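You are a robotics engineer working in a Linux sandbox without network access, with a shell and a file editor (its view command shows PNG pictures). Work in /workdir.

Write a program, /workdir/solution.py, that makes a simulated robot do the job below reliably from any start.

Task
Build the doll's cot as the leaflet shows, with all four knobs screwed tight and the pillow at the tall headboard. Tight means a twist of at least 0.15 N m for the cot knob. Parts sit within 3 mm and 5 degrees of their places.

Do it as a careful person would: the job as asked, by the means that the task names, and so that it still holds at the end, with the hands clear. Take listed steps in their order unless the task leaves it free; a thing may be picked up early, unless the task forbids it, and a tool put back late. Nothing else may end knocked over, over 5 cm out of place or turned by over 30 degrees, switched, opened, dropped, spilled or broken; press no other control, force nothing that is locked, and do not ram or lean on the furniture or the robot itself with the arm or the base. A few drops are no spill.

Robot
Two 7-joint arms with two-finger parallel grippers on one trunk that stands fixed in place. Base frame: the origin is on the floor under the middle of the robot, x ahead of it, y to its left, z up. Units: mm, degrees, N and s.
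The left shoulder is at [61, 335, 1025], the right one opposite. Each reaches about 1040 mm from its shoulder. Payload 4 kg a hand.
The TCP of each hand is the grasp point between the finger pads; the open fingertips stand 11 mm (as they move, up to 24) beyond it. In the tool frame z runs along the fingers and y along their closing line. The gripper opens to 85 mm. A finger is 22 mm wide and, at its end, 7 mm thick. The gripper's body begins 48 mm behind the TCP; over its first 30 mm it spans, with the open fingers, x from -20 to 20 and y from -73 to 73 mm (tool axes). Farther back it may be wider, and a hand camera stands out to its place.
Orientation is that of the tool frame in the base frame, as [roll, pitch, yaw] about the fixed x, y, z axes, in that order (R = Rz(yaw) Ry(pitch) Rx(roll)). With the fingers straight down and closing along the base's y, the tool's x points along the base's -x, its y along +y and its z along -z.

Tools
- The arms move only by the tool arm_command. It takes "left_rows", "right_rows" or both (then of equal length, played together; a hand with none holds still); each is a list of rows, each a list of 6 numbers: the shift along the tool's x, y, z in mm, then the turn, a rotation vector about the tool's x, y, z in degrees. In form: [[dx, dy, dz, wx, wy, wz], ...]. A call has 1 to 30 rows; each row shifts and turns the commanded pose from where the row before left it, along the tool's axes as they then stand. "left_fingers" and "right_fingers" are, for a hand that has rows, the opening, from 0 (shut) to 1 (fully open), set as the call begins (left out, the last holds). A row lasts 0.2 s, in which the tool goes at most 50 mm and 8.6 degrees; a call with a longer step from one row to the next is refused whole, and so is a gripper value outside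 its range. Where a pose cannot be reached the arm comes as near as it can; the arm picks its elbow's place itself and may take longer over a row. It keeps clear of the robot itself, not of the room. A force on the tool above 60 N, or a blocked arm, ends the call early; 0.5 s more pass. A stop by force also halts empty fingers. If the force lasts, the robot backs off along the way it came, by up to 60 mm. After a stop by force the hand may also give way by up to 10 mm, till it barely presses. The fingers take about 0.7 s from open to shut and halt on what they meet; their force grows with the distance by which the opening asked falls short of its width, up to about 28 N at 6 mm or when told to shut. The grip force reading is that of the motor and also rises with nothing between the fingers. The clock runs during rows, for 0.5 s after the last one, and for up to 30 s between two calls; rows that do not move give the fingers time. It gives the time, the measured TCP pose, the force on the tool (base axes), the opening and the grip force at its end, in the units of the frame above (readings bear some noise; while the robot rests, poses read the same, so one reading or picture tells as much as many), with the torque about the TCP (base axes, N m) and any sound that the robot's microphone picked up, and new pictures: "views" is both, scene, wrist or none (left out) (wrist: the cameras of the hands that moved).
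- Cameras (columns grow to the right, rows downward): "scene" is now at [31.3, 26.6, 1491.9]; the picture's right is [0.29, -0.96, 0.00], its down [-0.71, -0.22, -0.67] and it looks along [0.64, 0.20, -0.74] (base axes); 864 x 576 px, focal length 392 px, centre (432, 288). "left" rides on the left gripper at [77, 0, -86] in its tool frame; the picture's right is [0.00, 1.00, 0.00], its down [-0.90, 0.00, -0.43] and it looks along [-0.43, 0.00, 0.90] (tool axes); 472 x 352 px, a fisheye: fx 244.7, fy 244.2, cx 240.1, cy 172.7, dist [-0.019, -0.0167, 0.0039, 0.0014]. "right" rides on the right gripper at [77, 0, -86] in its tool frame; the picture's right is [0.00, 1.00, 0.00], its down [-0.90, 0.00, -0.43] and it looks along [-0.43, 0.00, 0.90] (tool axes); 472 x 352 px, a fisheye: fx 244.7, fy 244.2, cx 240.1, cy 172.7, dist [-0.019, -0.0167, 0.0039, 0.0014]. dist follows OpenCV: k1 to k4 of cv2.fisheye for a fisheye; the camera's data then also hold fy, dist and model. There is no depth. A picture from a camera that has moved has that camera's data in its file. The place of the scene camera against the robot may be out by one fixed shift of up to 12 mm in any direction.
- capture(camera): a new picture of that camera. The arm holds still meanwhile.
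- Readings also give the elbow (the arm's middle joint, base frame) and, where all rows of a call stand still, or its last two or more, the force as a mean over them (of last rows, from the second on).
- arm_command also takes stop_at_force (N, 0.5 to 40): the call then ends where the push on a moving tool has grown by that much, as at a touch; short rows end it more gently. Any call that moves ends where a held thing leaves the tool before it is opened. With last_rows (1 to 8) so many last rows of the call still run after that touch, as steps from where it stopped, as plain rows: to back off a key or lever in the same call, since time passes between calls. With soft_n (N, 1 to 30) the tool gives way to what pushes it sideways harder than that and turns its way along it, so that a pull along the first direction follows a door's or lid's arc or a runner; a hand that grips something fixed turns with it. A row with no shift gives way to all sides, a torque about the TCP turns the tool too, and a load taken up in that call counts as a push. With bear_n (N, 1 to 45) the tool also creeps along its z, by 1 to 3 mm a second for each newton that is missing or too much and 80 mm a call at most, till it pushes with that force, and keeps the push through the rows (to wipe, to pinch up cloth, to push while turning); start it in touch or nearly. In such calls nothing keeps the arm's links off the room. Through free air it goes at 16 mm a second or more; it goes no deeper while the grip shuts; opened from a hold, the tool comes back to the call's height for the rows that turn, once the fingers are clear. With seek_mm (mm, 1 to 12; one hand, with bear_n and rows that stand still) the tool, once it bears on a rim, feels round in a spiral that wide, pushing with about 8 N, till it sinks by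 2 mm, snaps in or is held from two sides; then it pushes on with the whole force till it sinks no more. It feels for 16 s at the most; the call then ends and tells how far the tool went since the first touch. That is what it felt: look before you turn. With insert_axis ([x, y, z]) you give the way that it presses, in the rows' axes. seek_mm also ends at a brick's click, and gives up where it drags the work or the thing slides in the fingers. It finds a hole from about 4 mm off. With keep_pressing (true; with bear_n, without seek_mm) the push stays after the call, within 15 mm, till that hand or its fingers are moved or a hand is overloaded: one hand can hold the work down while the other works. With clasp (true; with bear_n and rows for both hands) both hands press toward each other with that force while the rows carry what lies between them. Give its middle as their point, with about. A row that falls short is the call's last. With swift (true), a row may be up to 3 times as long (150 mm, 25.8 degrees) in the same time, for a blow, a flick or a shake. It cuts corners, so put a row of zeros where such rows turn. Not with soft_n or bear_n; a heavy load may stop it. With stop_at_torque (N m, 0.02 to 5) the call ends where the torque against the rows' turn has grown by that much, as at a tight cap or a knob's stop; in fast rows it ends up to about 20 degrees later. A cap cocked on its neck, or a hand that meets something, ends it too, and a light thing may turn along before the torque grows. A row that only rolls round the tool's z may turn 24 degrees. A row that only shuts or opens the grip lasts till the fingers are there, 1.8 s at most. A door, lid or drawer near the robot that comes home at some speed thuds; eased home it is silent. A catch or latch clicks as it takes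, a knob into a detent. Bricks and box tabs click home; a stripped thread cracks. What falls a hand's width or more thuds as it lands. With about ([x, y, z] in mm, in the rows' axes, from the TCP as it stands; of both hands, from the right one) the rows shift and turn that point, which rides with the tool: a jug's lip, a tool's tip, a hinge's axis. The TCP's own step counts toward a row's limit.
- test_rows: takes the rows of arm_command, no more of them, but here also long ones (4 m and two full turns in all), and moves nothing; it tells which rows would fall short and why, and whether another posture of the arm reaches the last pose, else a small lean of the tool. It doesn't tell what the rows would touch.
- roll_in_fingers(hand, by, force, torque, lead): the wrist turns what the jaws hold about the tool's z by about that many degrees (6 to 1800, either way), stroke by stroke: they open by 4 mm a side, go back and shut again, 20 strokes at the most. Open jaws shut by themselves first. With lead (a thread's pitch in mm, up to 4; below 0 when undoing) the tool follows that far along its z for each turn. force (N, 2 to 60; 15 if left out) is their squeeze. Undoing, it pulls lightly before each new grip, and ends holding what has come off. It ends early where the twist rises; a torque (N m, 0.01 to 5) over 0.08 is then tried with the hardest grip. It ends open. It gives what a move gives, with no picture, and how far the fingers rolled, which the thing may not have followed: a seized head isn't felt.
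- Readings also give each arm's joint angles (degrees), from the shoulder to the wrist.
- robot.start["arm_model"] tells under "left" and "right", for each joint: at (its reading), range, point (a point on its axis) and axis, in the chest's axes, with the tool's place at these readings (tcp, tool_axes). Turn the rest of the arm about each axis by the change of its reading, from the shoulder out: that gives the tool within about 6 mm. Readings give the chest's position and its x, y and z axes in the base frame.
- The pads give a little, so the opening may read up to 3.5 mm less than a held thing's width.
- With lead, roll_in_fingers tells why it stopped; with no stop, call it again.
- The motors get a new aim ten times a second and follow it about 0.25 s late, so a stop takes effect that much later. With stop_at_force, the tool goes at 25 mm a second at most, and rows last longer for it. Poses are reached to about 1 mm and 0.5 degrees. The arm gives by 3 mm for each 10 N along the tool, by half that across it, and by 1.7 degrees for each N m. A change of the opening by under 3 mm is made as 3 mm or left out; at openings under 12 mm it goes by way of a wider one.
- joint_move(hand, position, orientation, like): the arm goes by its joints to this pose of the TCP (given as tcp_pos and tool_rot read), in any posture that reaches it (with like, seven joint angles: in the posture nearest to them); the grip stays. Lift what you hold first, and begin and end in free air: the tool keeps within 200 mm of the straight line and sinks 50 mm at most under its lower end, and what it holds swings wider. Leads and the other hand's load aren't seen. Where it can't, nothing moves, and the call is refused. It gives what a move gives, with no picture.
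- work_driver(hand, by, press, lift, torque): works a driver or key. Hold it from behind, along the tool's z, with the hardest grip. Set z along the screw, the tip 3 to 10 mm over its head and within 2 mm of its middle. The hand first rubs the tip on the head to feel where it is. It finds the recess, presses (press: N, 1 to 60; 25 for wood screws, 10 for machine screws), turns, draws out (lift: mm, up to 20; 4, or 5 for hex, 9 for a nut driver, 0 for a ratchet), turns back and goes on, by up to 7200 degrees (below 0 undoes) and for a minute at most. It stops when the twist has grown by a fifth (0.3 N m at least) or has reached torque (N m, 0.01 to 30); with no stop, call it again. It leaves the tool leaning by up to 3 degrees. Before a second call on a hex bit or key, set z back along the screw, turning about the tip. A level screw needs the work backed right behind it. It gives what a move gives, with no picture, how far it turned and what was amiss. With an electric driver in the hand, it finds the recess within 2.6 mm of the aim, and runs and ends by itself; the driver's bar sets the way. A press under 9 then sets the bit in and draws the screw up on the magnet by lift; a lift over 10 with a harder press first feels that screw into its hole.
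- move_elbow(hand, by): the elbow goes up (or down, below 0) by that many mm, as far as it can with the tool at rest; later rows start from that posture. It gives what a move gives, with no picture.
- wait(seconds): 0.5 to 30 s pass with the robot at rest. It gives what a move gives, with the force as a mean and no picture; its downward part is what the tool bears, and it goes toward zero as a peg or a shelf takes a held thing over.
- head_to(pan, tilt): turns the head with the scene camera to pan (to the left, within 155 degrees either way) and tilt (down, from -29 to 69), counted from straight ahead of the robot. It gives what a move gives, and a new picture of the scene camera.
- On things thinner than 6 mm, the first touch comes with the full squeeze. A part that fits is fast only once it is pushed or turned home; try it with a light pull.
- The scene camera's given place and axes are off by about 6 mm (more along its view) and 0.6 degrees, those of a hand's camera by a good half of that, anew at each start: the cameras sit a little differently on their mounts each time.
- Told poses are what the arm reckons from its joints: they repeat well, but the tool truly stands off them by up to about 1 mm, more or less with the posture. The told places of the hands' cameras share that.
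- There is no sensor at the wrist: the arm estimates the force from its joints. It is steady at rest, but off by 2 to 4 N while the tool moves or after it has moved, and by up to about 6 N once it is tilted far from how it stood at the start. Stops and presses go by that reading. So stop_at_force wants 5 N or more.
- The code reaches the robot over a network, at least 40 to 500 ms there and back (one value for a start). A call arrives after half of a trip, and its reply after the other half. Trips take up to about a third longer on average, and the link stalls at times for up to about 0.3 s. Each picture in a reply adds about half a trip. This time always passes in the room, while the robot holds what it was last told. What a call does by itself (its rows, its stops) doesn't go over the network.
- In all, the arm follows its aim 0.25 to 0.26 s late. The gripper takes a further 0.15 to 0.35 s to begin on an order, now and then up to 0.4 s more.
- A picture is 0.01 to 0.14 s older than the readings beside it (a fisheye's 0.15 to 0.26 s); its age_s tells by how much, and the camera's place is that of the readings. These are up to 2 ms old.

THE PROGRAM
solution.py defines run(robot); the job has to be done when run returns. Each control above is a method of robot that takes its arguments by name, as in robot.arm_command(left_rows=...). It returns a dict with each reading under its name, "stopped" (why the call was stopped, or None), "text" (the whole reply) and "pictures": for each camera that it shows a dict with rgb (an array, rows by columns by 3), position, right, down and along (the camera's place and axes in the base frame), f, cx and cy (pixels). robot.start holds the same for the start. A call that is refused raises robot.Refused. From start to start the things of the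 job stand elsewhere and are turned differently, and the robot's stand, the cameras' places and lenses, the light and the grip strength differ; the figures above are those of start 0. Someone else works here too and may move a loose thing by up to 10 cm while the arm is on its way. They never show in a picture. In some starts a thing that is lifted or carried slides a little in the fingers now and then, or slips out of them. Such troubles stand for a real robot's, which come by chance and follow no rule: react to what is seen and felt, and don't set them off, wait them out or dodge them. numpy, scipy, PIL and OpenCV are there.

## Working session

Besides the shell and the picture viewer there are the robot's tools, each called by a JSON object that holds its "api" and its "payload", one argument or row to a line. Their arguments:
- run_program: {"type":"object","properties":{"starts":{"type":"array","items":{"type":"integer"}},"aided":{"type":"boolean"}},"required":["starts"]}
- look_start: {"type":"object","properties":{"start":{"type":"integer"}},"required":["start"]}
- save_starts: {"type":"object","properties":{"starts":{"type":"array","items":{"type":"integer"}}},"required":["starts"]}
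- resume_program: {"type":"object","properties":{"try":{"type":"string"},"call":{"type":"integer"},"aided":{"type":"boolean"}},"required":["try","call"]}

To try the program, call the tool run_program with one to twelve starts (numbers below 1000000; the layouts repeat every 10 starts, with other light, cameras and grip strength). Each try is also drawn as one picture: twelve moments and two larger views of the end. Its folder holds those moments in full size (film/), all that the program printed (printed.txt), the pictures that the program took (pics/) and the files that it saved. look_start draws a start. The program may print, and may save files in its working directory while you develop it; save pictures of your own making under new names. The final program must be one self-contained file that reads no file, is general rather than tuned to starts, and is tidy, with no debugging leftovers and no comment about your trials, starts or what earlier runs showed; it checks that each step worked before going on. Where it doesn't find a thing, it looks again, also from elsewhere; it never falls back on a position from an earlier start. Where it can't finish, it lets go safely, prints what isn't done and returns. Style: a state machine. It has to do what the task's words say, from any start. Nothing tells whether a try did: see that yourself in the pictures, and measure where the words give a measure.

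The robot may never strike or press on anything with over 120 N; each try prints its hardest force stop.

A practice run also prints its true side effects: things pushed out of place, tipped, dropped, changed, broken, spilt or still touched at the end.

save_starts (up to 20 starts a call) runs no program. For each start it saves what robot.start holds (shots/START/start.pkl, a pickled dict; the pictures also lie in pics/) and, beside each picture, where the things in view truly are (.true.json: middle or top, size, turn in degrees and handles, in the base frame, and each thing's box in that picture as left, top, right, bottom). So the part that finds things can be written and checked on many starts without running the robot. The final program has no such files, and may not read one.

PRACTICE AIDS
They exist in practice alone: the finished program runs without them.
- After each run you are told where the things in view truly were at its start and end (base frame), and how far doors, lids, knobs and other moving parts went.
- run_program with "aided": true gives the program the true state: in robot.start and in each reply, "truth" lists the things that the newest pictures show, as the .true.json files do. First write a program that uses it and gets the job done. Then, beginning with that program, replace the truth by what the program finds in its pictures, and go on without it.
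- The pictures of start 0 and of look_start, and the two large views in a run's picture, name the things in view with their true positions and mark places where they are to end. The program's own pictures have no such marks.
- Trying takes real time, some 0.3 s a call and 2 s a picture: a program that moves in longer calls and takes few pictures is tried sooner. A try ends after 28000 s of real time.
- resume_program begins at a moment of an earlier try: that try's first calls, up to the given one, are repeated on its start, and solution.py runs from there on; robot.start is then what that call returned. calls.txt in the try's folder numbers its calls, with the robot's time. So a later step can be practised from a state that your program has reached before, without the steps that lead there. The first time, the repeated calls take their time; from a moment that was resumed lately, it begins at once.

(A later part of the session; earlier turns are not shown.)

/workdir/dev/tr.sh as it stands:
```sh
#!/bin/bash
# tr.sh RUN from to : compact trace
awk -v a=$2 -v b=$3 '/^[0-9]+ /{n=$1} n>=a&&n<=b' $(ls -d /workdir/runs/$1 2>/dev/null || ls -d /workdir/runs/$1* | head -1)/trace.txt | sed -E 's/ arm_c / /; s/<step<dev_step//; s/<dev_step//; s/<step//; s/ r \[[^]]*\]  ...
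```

```bash
cd /workdir; dev/tr.sh 036_start48 126 204 190 | sed -E 's/ (rail|pill|knob)\([^ ]*//g' | grep -v "fit cot s=0.[0-6]\|<settle\|recover  p\|grip<recover" | uniq | cut -c1-190 | head -120
```

```text
126 285.2 l view<hover<bring_near {'views': 'wrist'} p [666.8, 209.7, 887.5] F [-0.8, -2.2, -0.6] op 30.0 0.1 j [36, 59, 45, 52, -20, 82, -94]  
     truth base(789,234,764)@0.0/0 head(765,527,748)@-150.0/90 foot(667,234,820)@-180.0/0
     fit cot s=0.86 at [788.78 233.02 772.17] yaw -179.87 d [0.67 0.02 0.   0.   0.   0.17]
127 286.6 l move<bring_near  p [667.2, 210.5, 882.2] F [-0.6, -1.8, -0.8] op 30.0 0.1 j [36, 59, 45, 54, -20, 80, -94]  
128 290.7 l slide<feel<bring_near {'stop_at_force': 9} p [667.2, 229.8, 823.7] F [-0.9, -2.1, 0.0] op 30.0 0.2 j [35, 62, 44, 59, -21, 72, -93]  
129 292.3 l grip<bring_near {'fingers': 0.0} p [667.1, 229.8, 823.8] F [-1.0, -2.1, 0.0] op 8.0 44.2 j [35, 62, 44, 59, -21, 72, -93]  
130 299.2 l bring_near  p [620.2, 352.7, 823.6] F [-1.2, -1.5, -0.1] op 8.0 43.4 j [22, 42, 27, 96, -9, 32, -40]  
131 305.9 l bring_near  p [614.3, 388.1, 823.3] F [0.8, -1.5, 1.0] op 8.0 43.7 j [-9, 38, -2, 102, -3, 22, 10]  
132 307.4 l grip<bring_near {'fingers': 0.35294117647058826} p [614.3, 388.2, 823.2] F [-0.8, -1.2, 1.2] op 30.0 0.0 j [-9, 38, -2, 102, -3, 23, 10]  
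133 308.8 l move<bring_near  p [592.1, 389.0, 890.3] F [-1.4, 0.2, 0.3] op 30.0 0.1 j [-10, 29, -2, 102, -3, 31, 10]  
134 311.5 l move<travel<look<find_cot<bring_near  p [611.0, 264.9, 1067.7] F [-1.2, -2.0, -1.3] op 30.0 0.2 j [6, 35, -1, 54, 1, 91, -7]  
135 312.6 l view<look<find_cot<bring_near {'views': 'wrist'} p [610.9, 265.0, 1067.3] F [-1.1, -1.9, -1.3] op 30.0 0.1 j [6, 35, -1, 54, 1, 91, -7]  
     truth base(620,267,764)@-89.0/0 head(765,527,748)@-150.0/90 foot(617,389,820)@91.0/0
     fit cot s=1.00 at [621.   266.72 772.17] yaw 91.08 d [13.72  9.    0.    0.    0.    1.08]
     fit cot s=1.00 at [621.   266.72 772.17] yaw 91.08 d [13.72 -0.    0.    0.    0.    1.08]
     fit cot s=1.00 at [621.   266.72 772.17] yaw 91.08 d [13.72 -9.    0.    0.    0.    1.08]
     fit cot s=1.00 at [621.   266.72 772.17] yaw 91.08 d [1.72 9.   0.   0.   0.   1.08]
     fit cot s=1.00 at [621.   266.72 772.17] yaw 91.08 d [ 1.72 -0.    0.    0.    0.    1.08]
     fit cot s=1.00 at [621.   266.72 772.17] yaw 91.08 d [ 1.72 -9.    0.    0.    0.    1.08]
     fit cot s=1.00 at [621.   266.72 772.17] yaw 91.08 d [-10.28   9.     0.     0.     0.     1.08]
     fit cot s=1.00 at [621.   266.72 772.17] yaw 91.08 d [-10.28  -0.     0.     0.     0.     1.08]
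     fit cot s=1.00 at [621.   266.72 772.17] yaw 91.08 d [-10.28  -9.     0.     0.     0.     1.08]
     fit cot s=1.00 at [621.   266.72 772.17] yaw 91.08 d [-22.28  -9.     0.     0.     0.     1.08]
     fit cot s=1.00 at [621.   266.72 772.17] yaw 91.08 d [ 1.72 -6.    0.    0.    0.    1.08]
  ## == press_board
136 314.4 l move<travel<hover<press_board  p [610.9, 265.0, 1067.4] F [-1.2, -1.9, -1.2] op 30.0 0.1 j [6, 35, -1, 54, 1, 91, -7]  
137 317.9 l move<travel<hover<press_board {'fingers': 0.0} p [619.0, 388.3, 906.1] F [0.4, 0.3, 0.8] op 0.0 35.4 j [4, 41, 19, 74, -14, 67, -75]  
138 319.0 l view<hover<press_board {'views': 'wrist'} p [618.8, 388.1, 905.8] F [0.3, 0.1, 0.1] op 0.0 35.5 j [4, 41, 20, 74, -14, 67, -75]  
     truth base(620,267,764)@-89.0/0 head(765,527,748)@-150.0/90 foot(617,389,820)@91.0/0
     fit cot s=0.94 at [619.64 266.05 772.17] yaw 91.03 d [-0.64  1.37  0.    0.    0.   -0.05]
139 320.4 l move<press_board  p [617.7, 387.8, 894.1] F [-0.5, -0.7, 0.1] op 0.0 35.1 j [4, 42, 19, 75, -14, 66, -75]  
140 322.9 l slide<feel<press_board {'stop_at_force': 8} p [618.3, 387.7, 880.7] F [-1.8, -1.3, 1.2] op 0.0 35.2 j [4, 43, 19, 76, -15, 64, -74] stopped in row 8 (left hand): the force on the
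141 325.3 l slide<feel<press_board {'stop_at_force': 22} p [618.8, 387.9, 880.7] F [-2.4, -1.5, 3.2] op 0.0 35.4 j [4, 43, 19, 76, -15, 63, -74] stopped in row 8 (left hand): the force on th
  ## press 22 [ 1.36 -0.13  0.03] [-2.4, -1.5, 3.2]
142 326.4 l move<press_board  p [616.1, 388.3, 919.7] F [-1.5, -1.7, -1.5] op 0.0 35.3 j [4, 40, 20, 73, -14, 69, -75]  
  ## == fetch_board
143 327.6 l move<travel<take<fetch_board  p [616.7, 388.2, 936.1] F [-1.0, -1.9, -1.4] op 0.0 35.1 j [4, 40, 20, 71, -13, 72, -75]  
144 330.9 l move<travel<take<fetch_board {'fingers': 0.4} p [746.0, 440.0, 821.1] F [-0.5, -2.5, 0.2] op 33.8 0.1 j [-6, 62, 7, 46, -5, 68, -19]  
145 331.9 l view<take<fetch_board {'views': 'wrist'} p [745.0, 439.7, 820.4] F [-0.4, -2.1, -0.5] op 33.8 0.0 j [-6, 62, 7, 46, -5, 68, -19]  
     truth base(620,267,764)@-89.0/0 head(765,527,748)@-150.0/90 foot(617,389,820)@91.0/0
     fit headboard s=0.97 at [717.26 498.62 748.17] yaw -60.10 d [ 0.34 -2.86  0.    0.    0.    0.16]
146 333.4 l move<take<fetch_board  p [745.6, 439.5, 793.4] F [-0.6, -0.9, -0.1] op 33.8 0.2 j [-6, 63, 7, 48, -5, 64, -19]  
151 341.5 l slide<feel<take<fetch_board {'stop_at_force': 9} p [748.1, 439.7, 775.9] F [-0.4, -1.5, -1.0] op 33.8 0.2 j [-6, 65, 7, 48, -5, 63, -19] stopped in row 8 (left hand): the force o
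152 342.6 l move<take<fetch_board  p [741.6, 437.3, 819.0] F [0.5, -1.4, -2.0] op 33.8 0.1 j [-6, 61, 7, 48, -5, 67, -19]  
  ## TROUBLE fetch_board the fingers met something over the headboard
  ## == recover
161 359.7 l view<look<find_cot<recover {'views': 'wrist'} p [614.9, 266.3, 1068.2] F [-1.2, -1.4, -1.1] op 47.9 0.1 j [5, 36, -3, 53, 2, 92, -7]  
     truth base(620,267,764)@-89.0/0 head(767,472,748)@-151.0/90 foot(617,389,820)@91.0/0
     fit cot s=1.00 at [621.26 266.33 772.17] yaw 91.05 d [26.28 -8.62  0.    0.    0.    1.05]
     fit cot s=1.00 at [621.26 266.33 772.17] yaw 91.05 d [14.28  9.38  0.    0.    0.    1.05]
     fit cot s=1.00 at [621.26 266.33 772.17] yaw 91.05 d [14.28  0.38  0.    0.    0.    1.05]
     fit cot s=1.00 at [621.26 266.33 772.17] yaw 91.05 d [14.28 -8.62  0.    0.    0.    1.05]
     fit cot s=1.00 at [621.26 266.33 772.17] yaw 91.05 d [2.28 9.38 0.   0.   0.   1.05]
     fit cot s=1.00 at [621.26 266.33 772.17] yaw 91.05 d [2.28 0.38 0.   0.   0.   1.05]
     fit cot s=1.00 at [621.26 266.33 772.17] yaw 91.05 d [ 2.28 -8.62  0.    0.    0.    1.05]
     fit cot s=1.00 at [621.26 266.33 772.17] yaw 91.05 d [-9.72  9.38  0.    0.    0.    1.05]
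     fit cot s=1.00 at [621.26 266.33 772.17] yaw 91.05 d [-9.72  0.38  0.    0.    0.    1.05]
     fit cot s=1.00 at [621.26 266.33 772.17] yaw 91.05 d [-9.72 -8.62  0.    0.    0.    1.05]
     fit cot s=1.00 at [621.26 266.33 772.17] yaw 91.05 d [-21.72  -8.62   0.     0.     0.     1.05]
     fit cot s=1.00 at [621.26 266.33 772.17] yaw 91.05 d [ 0.25 -1.62  0.    0.    0.    0.02]
  ## == fetch_board
162 361.6 l move<travel<take<fetch_board  p [614.9, 266.4, 1068.1] F [-1.2, -1.5, -1.1] op 47.9 0.0 j [5, 36, -3, 53, 2, 92, -7]  
163 364.7 l move<travel<take<fetch_board {'fingers': 0.4} p [657.2, 539.9, 819.1] F [-2.2, -2.1, 1.2] op 33.8 0.2 j [-12, 44, 8, 94, 2, 18, -15]  
164 365.8 l view<take<fetch_board {'views': 'wrist'} p [656.6, 539.5, 818.4] F [-2.3, -2.2, 0.9] op 33.8 0.0 j [-12, 44, 8, 94, 2, 18, -15]  
     truth base(620,267,764)@-89.0/0 head(767,472,748)@-151.0/90 foot(617,389,820)@91.0/0 spin(580,566,798)@-91.0/1 spin(569,511,797)@-87.0/23 spin(573,541,762)@-88.0/90
     fit headboard s=0.00 at [711.78 503.52 748.17] yaw -57.08 d [-6.98 -2.32  0.    0.    0.    3.02]
165 368.9 l move<travel<look<find<take<fetch_board  p [657.3, 486.0, 1052.4] F [-0.6, -1.7, 0.3] op 33.8 0.1 j [-16, 36, -3, 55, 2, 78, 14]  
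166 370.0 l view<look<find<take<fetch_board {'views': 'wrist'} p [657.4, 485.9, 1052.0] F [-0.6, -1.6, 0.2] op 33.8 0.1 j [-16, 36, -3, 55, 2, 78, 14]  
     truth base(620,267,764)@-89.0/0 head(767,472,748)@-151.0/90 foot(617,389,820)@91.0/0 spin(569,511,797)@-87.0/23 spin(573,541,762)@-88.0/90
     fit headboard s=0.93 at [719.35 444.3  748.17] yaw -60.94 d [-2.41 -0.82  0.    0.    0.   -0.94]
167 373.3 l move<travel<take<fetch_board  p [658.5, 486.0, 818.0] F [-1.8, -1.4, 0.0] op 33.8 0.1 j [-6, 43, 9, 96, 6, 18, -24]  
168 374.4 l view<take<fetch_board {'views': 'wrist'} p [658.1, 485.9, 817.6] F [-2.2, -1.2, 0.0] op 33.8 0.0 j [-6, 43, 8, 96, 6, 18, -24]  
     truth base(620,267,764)@-89.0/0 head(767,472,748)@-151.0/90 foot(617,389,820)@91.0/0 spin(569,511,797)@-87.0/23 spin(573,541,762)@-88.0/90 spin(623,536,798)@-90.0/14 spin(619,485,798)@-
     fit headboard s=0.97 at [718.91 443.78 748.17] yaw -60.99 d [ 0.24 -0.64  0.    0.    0.   -0.05]
169 375.7 l move<take<fetch_board  p [668.6, 491.1, 793.2] F [-2.4, -3.0, 0.1] op 33.8 0.0 j [-6, 46, 8, 95, 6, 15, -24]  
170 377.8 l slide<feel<take<fetch_board {'stop_at_force': 9} p [676.0, 494.3, 783.5] F [-1.5, -2.6, 1.8] op 33.8 0.0 j [-7, 48, 7, 93, 6, 16, -23] stopped in row 6 (left hand): the force on 
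171 379.0 l move<take<fetch_board  p [658.3, 484.9, 817.8] F [-1.1, -1.2, 0.3] op 33.8 0.1 j [-5, 43, 9, 96, 6, 18, -24]  
  ## TROUBLE fetch_board the fingers met something over the headboard
  ## == recover
180 395.2 l view<look<find_cot<recover {'views': 'wrist'} p [617.3, 266.4, 1069.1] F [0.5, -1.3, -1.5] op 47.9 0.0 j [5, 36, -3, 52, 2, 92, -7]  
     truth base(620,267,764)@-89.0/0 head(767,472,748)@-151.0/90 foot(617,389,820)@91.0/0 spin(569,511,797)@-87.0/23 spin(573,541,762)@-88.0/90 spin(623,536,798)@-91.0/15
     fit cot s=0.99 at [620.97 266.86 772.17] yaw 91.09 d [26.53 -8.72  0.    0.    0.    1.09]
     fit cot s=0.99 at [620.97 266.86 772.17] yaw 91.09 d [14.53  9.29  0.    0.    0.    1.09]
     fit cot s=0.99 at [620.97 266.86 772.17] yaw 91.09 d [14.53  0.28  0.    0.    0.    1.09]
     fit cot s=0.99 at [620.97 266.86 772.17] yaw 91.09 d [14.53 -8.71  0.    0.    0.    1.09]
     fit cot s=0.99 at [620.97 266.86 772.17] yaw 91.09 d [2.53 9.29 0.   0.   0.   1.09]
     fit cot s=0.99 at [620.97 266.86 772.17] yaw 91.09 d [2.53 0.29 0.   0.   0.   1.09]
     fit cot s=0.99 at [620.97 266.86 772.17] yaw 91.09 d [ 2.53 -8.71  0.    0.    0.    1.09]
     fit cot s=0.99 at [620.97 266.86 772.17] yaw 91.09 d [-9.47  9.29  0.    0.    0.    1.09]
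     fit cot s=0.99 at [620.97 266.86 772.17] yaw 91.09 d [-9.47  0.28  0.    0.    0.    1.09]
     fit cot s=0.99 at [620.97 266.86 772.17] yaw 91.09 d [-9.47 -8.72  0.    0.    0.    1.09]
     fit cot s=0.99 at [620.97 266.86 772.17] yaw 91.09 d [-21.47  -8.71   0.     0.     0.     1.09]
     fit cot s=0.99 at [620.97 266.86 772.17] yaw 91.09 d [0.54 0.28 0.   0.   0.   0.03]
  ## == fetch_board
181 397.2 l move<travel<take<fetch_board  p [617.4, 266.4, 1069.0] F [0.6, -1.3, -1.5] op 47.9 0.1 j [5, 36, -3, 52, 2, 92, -7]  
182 400.0 l move<travel<take<fetch_board {'fingers': 0.4} p [730.7, 372.0, 840.1] F [2.3, -0.5, 26.5] op 35.0 3.1 j [10, 47, 12, 81, 9, 31, -38]  
  ## TROUBLE fetch_board the left hand did not get there
  ## == recover
  ## TROUBLE recover the left hand did not get there
  ## == recover
194 422.5 l view<look<find_cot<recover {'views': 'wrist'} p [616.5, 265.8, 1067.0] F [-1.2, -1.8, 0.2] op 62.7 0.0 j [6, 36, -2, 52, 1, 92, -7]  
     truth base(613,269,764)@-85.0/0 head(767,472,748)@-151.0/90 foot(602,390,820)@95.0/0 spin(568,511,797)@-87.0/23 spin(573,541,762)@-88.0/90 spin(623,536,798)@-91.0/15
     fit cot s=0.97 at [614.33 268.74 772.17] yaw 94.90 d [11.95  9.66  0.    0.    0.   -1.1 ]
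     fit cot s=0.97 at [614.33 268.74 772.17] yaw 94.90 d [11.95  0.66  0.    0.    0.   -1.1 ]
     fit cot s=0.97 at [614.33 268.74 772.17] yaw 94.90 d [11.95 -8.34  0.    0.    0.   -1.1 ]
     fit cot s=0.97 at [614.33 268.74 772.17] yaw 94.90 d [-0.05  9.66  0.    0.    0.   -1.1 ]
     fit cot s=0.97 at [614.33 268.74 772.17] yaw 94.90 d [-0.05  0.66  0.    0.    0.   -1.1 ]
     fit cot s=0.97 at [614.33 268.74 772.17] yaw 94.90 d [-0.05 -8.34  0.    0.    0.   -1.1 ]
     fit cot s=0.97 at [614.33 268.74 772.17] yaw 94.90 d [-12.05   9.66   0.     0.     0.    -1.1 ]
     fit cot s=0.97 at [614.33 268.74 772.17] yaw 94.90 d [-12.05   0.66   0.     0.     0.    -1.1 ]
     fit cot s=0.97 at [614.33 268.74 772.17] yaw 94.90 d [-12.05  -8.34   0.     0.     0.    -1.1 ]
     fit cot s=0.92 at [614.31 269.63 772.17] yaw 94.99 d [-23.16   9.58   0.     0.     0.    -1.01]
     fit cot s=0.97 at [614.33 268.74 772.17] yaw 94.90 d [2.   6.61 0.   0.   0.   3.81]
  ## == fetch_board
195 424.4 l move<travel<take<fetch_board  p [616.5, 265.9, 1066.9] F [-1.2, -1.8, 0.3] op 62.7 0.1 j [6, 36, -2, 52, 1, 92, -7]  
196 427.1 l move<travel<take<fetch_board {'fingers': 0.4} p [724.3, 371.1, 821.1] F [1.1, -1.8, 4.2] op 33.8 0.2 j [8, 48, 11, 83, 9, 28, -39]  
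197 428.2 l view<take<fetch_board {'views': 'wrist'} p [724.2, 371.1, 820.8] F [1.2, -1.8, 4.2] op 33.8 0.4 j [8, 48, 11, 83, 10, 28, -39]  
     truth base(613,269,764)@-85.0/0 head(767,472,748)@-151.0/90 foot(602,386,820)@95.0/5 spin(568,511,797)@-87.0/23 spin(573,541,762)@-88.0/90 spin(623,536,798)@-91.0/15
     fit headboard s=0.95 at [718.94 443.31 748.17] yaw -60.55 d [ 0.43 -0.19  0.    0.    0.    0.44]
198 429.7 l move<take<fetch_board  p [730.5, 375.0, 788.6] F [-0.1, -2.1, 0.2] op 33.8 0.1 j [8, 52, 12, 82, 9, 25, -40]  
```

```bash
cd /workdir && wc -l src/*.py && cat src/00_geometry.py src/10_parts.py
```

```text
  114 src/00_geometry.py
  172 src/10_parts.py
  201 src/20_vision.py
  188 src/30_arm.py
  237 src/40_job.py
  529 src/50_states.py
 1441 total
"""Builds the doll's spindle cot: boards, spindles, rails, knobs and pillow, in the leaflet's order.

Units are mm, degrees, N and N m. Poses are 4 x 4 matrices in the robot's base frame.
"""
from collections import Counter
from contextlib import suppress
from copy import copy
from functools import cached_property

import cv2
import numpy as np
from scipy.spatial.transform import Rotation


class Trouble(Exception):
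    """A step has not worked; the state machine lets go, looks again and repeats it."""


# ---------------------------------------------------------------- poses

UP = np.array([0.0, 0.0, 1.0])


def norm(v):
    return np.linalg.norm(v, axis=-1)


def unit(v):
    v = np.asarray(v, float)
    return v / (norm(v)[..., None] + 1e-12)


def sin(a):
    return np.sin(np.radians(a))


def cos(a):
    return np.cos(np.radians(a))


def wrap(a, period=360.0):
    return (a + period / 2) % period - period / 2


def heading(v):
    return np.degrees(np.arctan2(v[1], v[0]))


def angle(a, b):
    return np.degrees(np.arctan2(norm(np.cross(a, b)), np.dot(a, b)))


def frame(p=(0, 0, 0), R=np.eye(3)):
    T = np.eye(4)
    T[:3, :3], T[:3, 3] = R, p
    return T


def shift(x=0.0, y=0.0, z=0.0):
    return frame((x, y, z))


def turn(x=0.0, y=0.0, z=0.0):
    return frame(R=Rotation.from_rotvec([x, y, z], degrees=True).as_matrix())


def twist(v):
    return shift(*v[:3]) @ turn(*v[3:])


def untwist(T):
    return np.r_[T[:3, 3], Rotation.from_matrix(T[:3, :3]).as_rotvec(degrees=True)]


def inv(T):
    return frame(-T[:3, :3].T @ T[:3, 3], T[:3, :3].T)


def at(T):
    return T[:3, 3].copy()


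def yaw_of(T):
    return heading(T[:3, 0])


def place(T, points):
    return np.asarray(points, float) @ T[:3, :3].T + T[:3, 3]


def flat(x, y, z, yaw=0.0):
    return shift(x, y, z) @ turn(z=yaw)


def down(p, yaw=0.0):
    """The tool upright at p, with its camera's side toward yaw."""
    return flat(*p, yaw) @ turn(x=180)


def aimed(p, z, x):
    z = unit(z)
    y = unit(np.cross(z, x))
    return frame(p, np.c_[np.cross(y, z), y, z])


def apart(A, B):
    """How far two poses or points lie apart, seen from above."""
    a, b = (at(T) if np.ndim(T) == 2 else np.asarray(T) for T in (A, B))
    return norm(a[:2] - b[:2])


def like(T, other, period):
    """Of the poses that a symmetric part has at T, the one turned most like the other pose."""
    return T @ turn(z=period * round((yaw_of(other) - yaw_of(T)) / period))


# ---------------------------------------------------------------- the kit's parts

POST_X, ROW_Y = 122.0, 66.0            # the base's corner holes, from its middle
SPINDLE_X = (-72.0, -24.0, 24.0, 72.0)
ALONG_ROW = (-POST_X,) + SPINDLE_X + (POST_X,)
PLATE_TOP = 32.0                       # over the table
MATTRESS_TOP = 16.0                    # this and the next three: over the plate
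POST_TOP = 85.0
STUD_TOP = 108.0
RAIL_TOP = 100.0
DOWEL, PIN = 12.0, 9.0                 # the pegs of a board and of a spindle
BALL, BALL_UP = 12.0, 16.0             # a knob's radius, and its middle over its foot
THREAD, PITCH = 5.7, 1.0               # how far a knob screws down, in all and with each turn
PILLOW_X = -83.0


def along(a, b, pitch):
    a, b = np.asarray(a, float), np.asarray(b, float)
    n = max(1, round(norm(b - a) / pitch))
    return a + (np.arange(n)[:, None] + 0.5) / n * (b - a)


def edge(a, b, face, other, pitch):
    """Rows of a point on the edge, its direction and the normals of the two faces that meet there."""
    return [[*p, *unit(np.subtract(b, a)), *face, *other] for p in along(a, b, pitch)]


def oblong(x, y, cx=0.0, cy=0.0):
    return np.array([[-x, -y], [x, -y], [x, y], [-x, y]]) + [cx, cy]


def circle(radius, corners=8):
    a = np.arange(corners) * 360 / corners
    return radius * np.c_[cos(a), sin(a)]


class Solid:
    """A convex prism over a polygon that runs anticlockwise."""

    def __init__(self, colour, polygon, low, high, pitch=6.0):
        self.colour, self.polygon = colour, polygon
        ends = np.roll(polygon, -1, 0)
        outs = unit(np.cross(np.c_[ends - polygon, np.zeros(len(ends))], UP))
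        self.normals = np.r_[outs, [UP, -UP]]
        self.limits = np.r_[(outs[:, :2] * polygon).sum(1), high, -low]
        rows = []
        for a, b, out, before in zip(polygon, ends, outs, np.roll(outs, 1, 0)):
            rows += edge([*a, low], [*b, low], out, -UP, pitch) + edge([*a, high], [*b, high], out, UP, pitch)
            rows += edge([*a, low], [*a, high], out, before, pitch)
        self.edges = np.reshape(rows, (-1, 4, 3))

    def moved(self, T):
        other = copy(self)
        other.normals, other.edges = self.normals @ T[:3, :3].T, self.edges @ T[:3, :3].T
        other.limits = self.limits + other.normals @ at(T)
        other.edges[:, 0] += at(T)
        return other


def first_hit(solids, eye, points):
    """Where the ray from eye through each point first meets a solid: 1 is at the point, inf is nowhere."""
    first = np.full(len(points), np.inf)
    for solid in solids:
        slope = (points - eye) @ solid.normals.T + 1e-9
        t = (solid.limits - solid.normals @ eye) / slope
        enter, leave = np.where(slope < 0, t, -np.inf).max(1), np.where(slope > 0, t, np.inf).min(1)
        first = np.where((enter < leave) & (enter > 0), np.minimum(first, enter), first)
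    return first


class Part:
    """A kind of part: its colour, solids and holes, and how high its frame lies when it lies on the table."""

    def __init__(self, name, colour, solids, height, holes=(), period=180):
        self.name, self.colour, self.solids, self.height, self.period = name, colour, solids, height, period
        self.holes = np.array(holes, float).reshape(-1, 3)
        self.plan = [solid.polygon for solid in solids if solid.colour == colour]

    def placed(self, T):
        return [solid.moved(T) for solid in self.solids]

    def outline(self, eye):
        """Points of the outline as seen from eye, with its direction and its outward normal there."""
        p, way, face, other = np.vstack([s.edges for s in self.solids if s.colour == self.colour]).swapaxes(0, 1)
        sight = unit(eye - p)
        out = unit(np.cross(way, sight))
        out *= np.sign((out * (face + other)).sum(1))[:, None]
        rim = ((face * sight).sum(1) > 0) != ((other * sight).sum(1) > 0)
        p, way, out = p[rim], way[rim], out[rim]
        free = np.isinf(first_hit(self.solids, eye, p + 0.7 * out)) & np.isinf(first_hit(self.solids, eye, p + 3 * out))
        free &= first_hit([s for s in self.solids if s.colour != self.colour], eye, p - 2 * out) > 1
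        return p[free], way[free], out[free]


class Ball(Part):
    def outline(self, eye):
        """All of the ball's rim but its lowest quarter, where the collar shows."""
        F = aimed((0, 0, 0), eye, UP + [1e-3, 0, 0])
        out = place(F, np.c_[circle(1, 48), np.zeros(48)][np.abs(np.arange(48) - 24) > 6])
        return out * BALL / np.sqrt(1 - (BALL / norm(eye)) ** 2), np.cross(F[:3, 2], out) / 2, out


class Cushion(Part):
    def outline(self, eye):
        p, way, out = super().outline(eye)
        straight = (np.abs(p[:, 0]) < 33) | (np.abs(p[:, 1]) < 12)
        return p[straight], way[straight], out[straight]


class Board(Part):
    """Its frame: x across, y up the posts from their feet, z out of the face that is to look inward."""

    def __init__(self, name, end, shoulder, spring, top):
        a = np.arange(0, 181, 12.0)
        crown = np.r_[[[50, shoulder - 1]], np.c_[50 * cos(a), spring + (top - spring) * sin(a)], [[-50, shoulder - 1]]]
        solids = [Solid("white", crown, -4, 4), Solid("white", oblong(58, shoulder / 2 - 6, 0, shoulder / 2 + 6), -4, 4)]
        for x in (-ROW_Y, ROW_Y):
            solids += [Solid("white", oblong(8, POST_TOP / 2, x, POST_TOP / 2), -8, 8, 4.0),
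                       Solid("wood", oblong(4, DOWEL / 2, x, -DOWEL / 2), -4, 4),
                       Solid("steel", oblong(2.5, 12, x, STUD_TOP - 12), -2.5, 2.5)]
        super().__init__(name, "white", solids, 8.0, period=360)
        self.end, self.top = end, top
        self.seat = aimed((end * POST_X, 0, 0), (-end, 0, 0), (0, -end, 0))

    def outline(self, eye):
        """Seen edge on, only the outer edge of the near post's top tells where the board is."""
        if abs(eye[2]) > 20:
            return super().outline(eye)
        z, side = np.r_[-6.2:-4.2:8j, 4.2:6.2:8j], np.sign(eye[0])
        p, way = np.c_[0 * z + side * (ROW_Y + 7.6), 0 * z + POST_TOP - 0.4, z], np.tile(UP, (len(z), 1))
        return p, way / 4, unit(np.cross(eye - p, way)) * side


class Spindle(Part):
    """Its frame lies in the under side of the lower collar, whose near rim is what is seen of it in the hand."""

    def outline(self, eye):
        a = heading(eye) + np.arange(-75, 76, 12.5)
        radial, way = np.c_[cos(a), sin(a), 0 * a], np.c_[-sin(a), cos(a), 0 * a]
        p = 5.8 * radial + 0.3 * UP
        out = unit(np.cross(way, eye - p))
        return p, way / 4, out * np.sign((out * radial).sum(1))[:, None]


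class Pads(Part):
    """The two edges of each wide open pad that stand out darkest, in the tool's frame."""

    def outline(self, eye):
        rows = []
        for y in (-42.55, 42.55):
            rows += edge([-10.6, y, -14], [-10.6, y, 8], [-1, 0, 0], [0, 0, 0], 2.0)
            rows += edge([-8, y, 10.6], [7, y, 10.6], [0, 0, 1], [0, 0, 0], 2.0)
        p, way, face, _ = np.split(np.array(rows), 4, axis=1)
        out = unit(np.cross(way, eye - p))
        return p, way / 2, out * np.sign((out * face).sum(1))[:, None]


# The base's frame lies on its plate, with x toward the footboard.
BASE = Part("base", "white", [Solid("white", oblong(134, 78), -14, 0), Solid("blue", oblong(107, 53), 0, MATTRESS_TOP - 1)],
            PLATE_TOP, [(x, y, 0) for y in (-ROW_Y, ROW_Y) for x in ALONG_ROW])
MATTRESS = Part("mattress", "blue", BASE.solids[1:], PLATE_TOP + MATTRESS_TOP)
RAIL = Part("rail", "white", [Solid("white", oblong(131, 8), -7.5, 7.5)], 7.5, [(x, 0, 7.5) for x in ALONG_ROW])
FOOTBOARD = Board("footboard", 1, 63.0, 63.0, 85.0)
HEADBOARD = Board("headboard", -1, 80.0, 103.0, 125.0)
SPINDLE = Spindle("spindle", "wood", [Solid("wood", circle(6.2), 0, POST_TOP, 12.0), Solid("wood", circle(3, 4), -PIN, POST_TOP + PIN, 12.0)], 6.0)
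RACK = Part("rack", "brown", [Solid("brown", oblong(78, 36), -16, 0)], 16.0)
RACK_HOLES = [(x, y, 0) for x in (-60, -20, 20, 60) for y in (-20, 20)]
PILLOW = Cushion("pillow", "yellow", [Solid("yellow", oblong(42, 21), -6, 6, 4.0)], 11.0)
KNOB = Ball("knob", "pink", [Solid("pink", circle(BALL, 12), -BALL, BALL)], BALL_UP, period=1)
PADS = Pads("pads", "dark", [], 0.0)
```

```bash
cd /workdir && cat src/20_vision.py
```

```text
# ---------------------------------------------------------------- seeing

# For each colour: weights on red, green and blue (each over the table's) and the least step in hue that is an edge.
TINTS = {"white": ((0.55, -1, 0.45), 0.06), "pink": ((1, -1, 0), 0.2), "yellow": ((1, 0, -1), 0.15),
         "brown": ((1, -1, 0), 0.15), "wood": ((1, 0, -1), 0.15), "dark": ((0, -1, 0), 0.2), "light": ((0, 1, 0), 0.2)}
CELL = 2.0


class View:
    """One picture and the pose of the camera that took it."""

    def __init__(self, picture, pose):
        self.rgb, self.pose = np.asarray(picture["rgb"]), pose
        self.focal = np.array([picture["f"], picture["fy"]], float)
        self.centre = np.array([picture["cx"], picture["cy"]], float)
        self.dist = picture["dist"]

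    @property
    def eye(self):
        return at(self.pose)

    def within(self, T):
        """The same picture, with the camera's pose given in the frame T."""
        other = copy(self)
        other.pose = inv(T) @ self.pose
        return other

    def bulge(self, t):
        return 1 + sum(k * t ** (2 * i + 2) for i, k in enumerate(self.dist))

    def project(self, points):
        q = (np.asarray(points, float) - self.eye) @ self.pose[:3, :3]
        r = norm(q[..., :2]) + 1e-9
        t = np.minimum(np.arctan2(r, q[..., 2]), 1.5)
        return q[..., :2] * (t * self.bulge(t) / r)[..., None] * self.focal + self.centre

    def ray(self, pixels):
        m = (np.asarray(pixels, float) - self.centre) / self.focal
        t = r = norm(m)[..., None] + 1e-9
        for _ in range(8):
            t = r / self.bulge(t)
        return np.concatenate([m * np.sin(t) / r, np.cos(t)], -1) @ self.pose[:3, :3].T

    def hit(self, pixels, z):
        ray = self.ray(pixels)
        return self.eye + ray * (z - self.eye[2]) / ray[..., 2:]

    def sample(self, image, points):
        uv = self.project(points).astype(np.float32)
        grid = uv.reshape(-1, uv.shape[-2], 2)
        return cv2.remap(image.astype(np.float32), grid, None, cv2.INTER_LINEAR).reshape(uv.shape[:-1] + image.shape[2:])

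    @cached_property
    def levels(self):
        """Each channel over that of the green table, which takes out the light and the colour cast."""
        soft = cv2.blur(self.rgb.astype(np.float32), (5, 5))
        red, green, blue = np.moveaxis(soft, 2, 0)
        table = (green > 1.02 * red) & (green > 1.1 * blue) & (green > 70) & (green < 250)
        if table.sum() < 300:
            raise Trouble("the table is not in view")
        return (self.rgb + np.float32(1)) / np.median(soft[table], axis=0)

    @cached_property
    def masks(self):
        red, green, blue = np.moveaxis(np.log(cv2.GaussianBlur(self.levels, (0, 0), 0.8)), 2, 0)
        a, b = red - green, blue - green
        dark = (np.maximum(red, green) < -0.8).astype(np.uint8)
        dark = cv2.morphologyEx(dark, cv2.MORPH_OPEN, np.ones((7, 7), np.uint8))
        return {"clear": cv2.dilate(dark, np.ones((7, 7), np.uint8)) == 0,
                "table": np.hypot(a, b) < 0.09,
                "white": (a + b > 0.15) & (b > 0) & (a < 0.33) & (green > -0.25),
                "blue": (b - a > 0.12) & (b > 0.15) & (green > -0.1),
                "pink": (a > 0.36) & (b > 0.08),
                "yellow": (a - b > 0.22) & (a < 0.32) & (green > -0.05),
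                "brown": (a > 0.2) & (a - b > 0.3) & (green < 0.05)}

    @cached_property
    def spots(self):
        """The middles of small dark holes in bright faces."""
        grey = self.levels.mean(2)
        face = cv2.morphologyEx(grey, cv2.MORPH_CLOSE, cv2.getStructuringElement(cv2.MORPH_ELLIPSE, (21, 21)))
        depth = 1 - grey / face
        count, labels, boxes, _ = cv2.connectedComponentsWithStats(((depth > 0.33) & (face > 0.85)).astype(np.uint8))
        found = [(-99.0, -99.0)]
        for i in range(1, count):
            x, y, w, h, area = boxes[i]
            if area < 4 or max(w, h) > 19 or area < 0.5 * w * h or min(x, y) < 1:
                continue
            box = np.s_[y - 1:y + h + 1, x - 1:x + w + 1]
            weight = cv2.dilate((labels[box] == i).astype(np.uint8), np.ones((3, 3), np.uint8)) * np.clip(depth[box] - 0.1, 0, 0.35)
            found.append((np.indices(weight.shape)[::-1] * weight).sum((1, 2)) / weight.sum() + [x - 1, y - 1])
        return np.array(found)

    def holes(self, points, reach):
        """For holes expected at these points: which are seen within reach, and at what pixels."""
        gaps = norm(self.project(points)[:, None] - self.spots)
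        return gaps.min(1) < reach * self.focal[0] / norm(points - self.eye), self.spots[gaps.argmin(1)]

    def steps(self, colour, points, ways, outs, reach):
        """How far along outs the colour ends (NaN where it does not), and which points can be seen at all.

        The step in hue, which shading leaves alone, picks the edge; the step in tint places it exactly.
        """
        weights, least = TINTS[colour]
        pixel = np.median(norm(points - self.eye)) / self.focal[0]
        s = np.arange(-np.ceil(2 * reach / pixel) - 5, np.ceil(2 * reach / pixel) + 6) * pixel / 2
        lines = points[:, None] + outs[:, None] * s[:, None]
        clear = self.sample(self.masks["clear"] | (colour == "dark"), lines)[:, 4:-4] > 0.99
        levels = np.mean([self.sample(self.levels, lines + k * ways[:, None]) for k in (-1.5, 0, 1.5)], axis=0)
        tint = levels @ weights
        hue = tint if colour in ("dark", "light") else tint / np.maximum(levels.mean(2), 0.3)
        total = np.cumsum(np.pad([hue, tint], ((0, 0), (0, 0), (1, 0))), axis=2)
        hue, tint = ((total[..., 4:-5] - total[..., :-9]) - (total[..., 9:] - total[..., 5:-4])) / 4
        s, rows = s[4:-4], np.arange(len(points))
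        rough = (hue * clear * (1 - 0.4 * (s / s[-1]) ** 2)).argmax(1)
        best = np.where(np.abs(np.arange(len(s)) - rough[:, None]) < 3, tint, -9)[:, 1:-1].argmax(1) + 1
        before, peak, after = (tint[rows, best + k] for k in (-1, 0, 1))
        bend = np.minimum(before - 2 * peak + after, -1e-6)
        offset = s[best] + np.clip((before - after) / (2 * bend), -1, 1) * pixel / 2
        found = (hue[rows, rough] > least) & clear[rows, best]
        before_floor = self.sample(self.masks["brown"], points + 4 * pixel * outs) > 0.5
        return np.where(found, offset, np.nan), clear[:, len(s) // 2] & (found | ~before_floor | (colour != "white"))

    def plan(self, image, low, high, z):
        """The image as seen from straight above, on the level z: rows run along x, columns along y."""
        x, y = np.meshgrid(np.arange(low[0], high[0], CELL), np.arange(low[1], high[1], CELL), indexing="ij")
        return self.sample(image, np.stack([x, y, 0 * x + z], -1))

    def search(self, part, low, high, z, count=1):
        """The best matches of the part's plan with its middle between low and high, as (score, pose)."""
        half = int(max(norm(p).max() for p in part.plan) / CELL) + 8
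        low, high = np.subtract(low, half * CELL), np.add(high, (half + 1) * CELL)
        plan = self.plan(np.where(self.masks[part.colour], 1.0, -1.0) * self.masks["clear"], low, high, z)
        yaws = np.arange(0, part.period, 3.0 if part is RAIL else 6.0)
        scores = []
        for yaw in yaws:
            inside = drawn(part, yaw, half)
            gap = cv2.distanceTransform(1 - inside, cv2.DIST_L2, 3) * CELL
            ring = (gap > 5) & (gap < 13)
            scores.append(cv2.matchTemplate(plan, np.float32(inside / inside.sum() - ring / ring.sum()) / 2, cv2.TM_CCORR))
        best, which = np.max(scores, axis=0), np.argmax(scores, axis=0)
        found = []
        for _ in range(count):
            i, j = np.unravel_index(best.argmax(), best.shape)
            yaw = yaws[which[i, j]]
            found.append((best[i, j], flat(*(low + CELL * (np.array([i, j]) + half)), z, yaw)))
            taken = cv2.dilate(drawn(part, yaw, half), np.ones((7, 7), np.uint8))
            wide = np.pad(best, half)
            wide[i:i + 2 * half + 1, j:j + 2 * half + 1][taken > 0] = -1
            best = wide[half:-half, half:-half]
        return found


def drawn(part, yaw, half):
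    image = np.zeros((2 * half + 1, 2 * half + 1), np.uint8)
    for polygon in part.plan:
        cells = polygon @ turn(z=yaw)[:2, :2].T / CELL + half
        cv2.fillPoly(image, [np.int32(cells[:, ::-1] * 16)], 1, shift=4)
    return image


def fit(views, part, pose, free=(0, 1, 5), around=(), reaches=(8, 5, 3, 2, 2), cue=None):
    """Moves the pose, along the free ones of its own six ways, till the part's outline and holes meet the pictures.

    around are other solids, which may hide it. Gives the pose and the share of the outline in view that lies on an edge.
    """
    free, support = list(free), 0.0
    alike = [solid for solid in around if solid.colour in (part.colour, "blue" if part.colour == "white" else None)]
    for reach in reaches:
        rows, visible = [np.zeros((0, 8))], 0
        for view in views:
            R, eye = pose[:3, :3], place(inv(pose), view.eye)
            p, way, out = part.outline(eye)
            shown = np.isinf(first_hit(alike, view.eye, place(pose, p + 3 * out)))
            for side in (-2, 2):
                shown &= first_hit(around, view.eye, place(pose, p + side * out)) > 0.98
            if shown.any():
                p, way, out = p[shown], way[shown], out[shown]
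                gap, clear = view.steps(cue or part.colour, place(pose, p), way @ R.T, out @ R.T, reach)
                visible += clear.sum()
                rows.append(np.c_[p, out, gap, 0.3 + 0.4 * norm(p - eye) / view.focal[0]][~np.isnan(gap)])
            if len(part.holes):
                seen, spots = view.holes(place(pose, part.holes), reach)
                for hole, ray in zip(part.holes[seen], view.ray(spots[seen]) @ R):
                    rows.append([[*hole, *a, a @ (eye - hole), 0.25] for a in aimed(hole, ray, (1, 0.3, 0.2))[:3, :2].T])
                    visible += 2
        rows = np.vstack(rows)
        if len(rows) < 8:
            return pose, 0.0
        p, out, gap, noise = rows[:, :3], rows[:, 3:6], rows[:, 6], rows[:, 7]
        A = np.c_[out, np.radians(np.cross(p, out))][:, free]
        step = np.zeros(6)
        for spread in (reach, reach / 2, 1, 1):
            miss = (gap - A @ step[free]) / noise
            weight = 1 / noise ** 2 / (1 + (miss / max(spread, 1)) ** 2)
            step[free] = np.linalg.solve(A.T * weight @ A + 0.01 * np.eye(len(free)), A.T * weight @ gap)
        pose = pose @ twist(step)
        support = (np.abs(gap - A @ step[free]) < 0.5 + 2 * noise).sum() / max(visible, 12)
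    return pose, support
```

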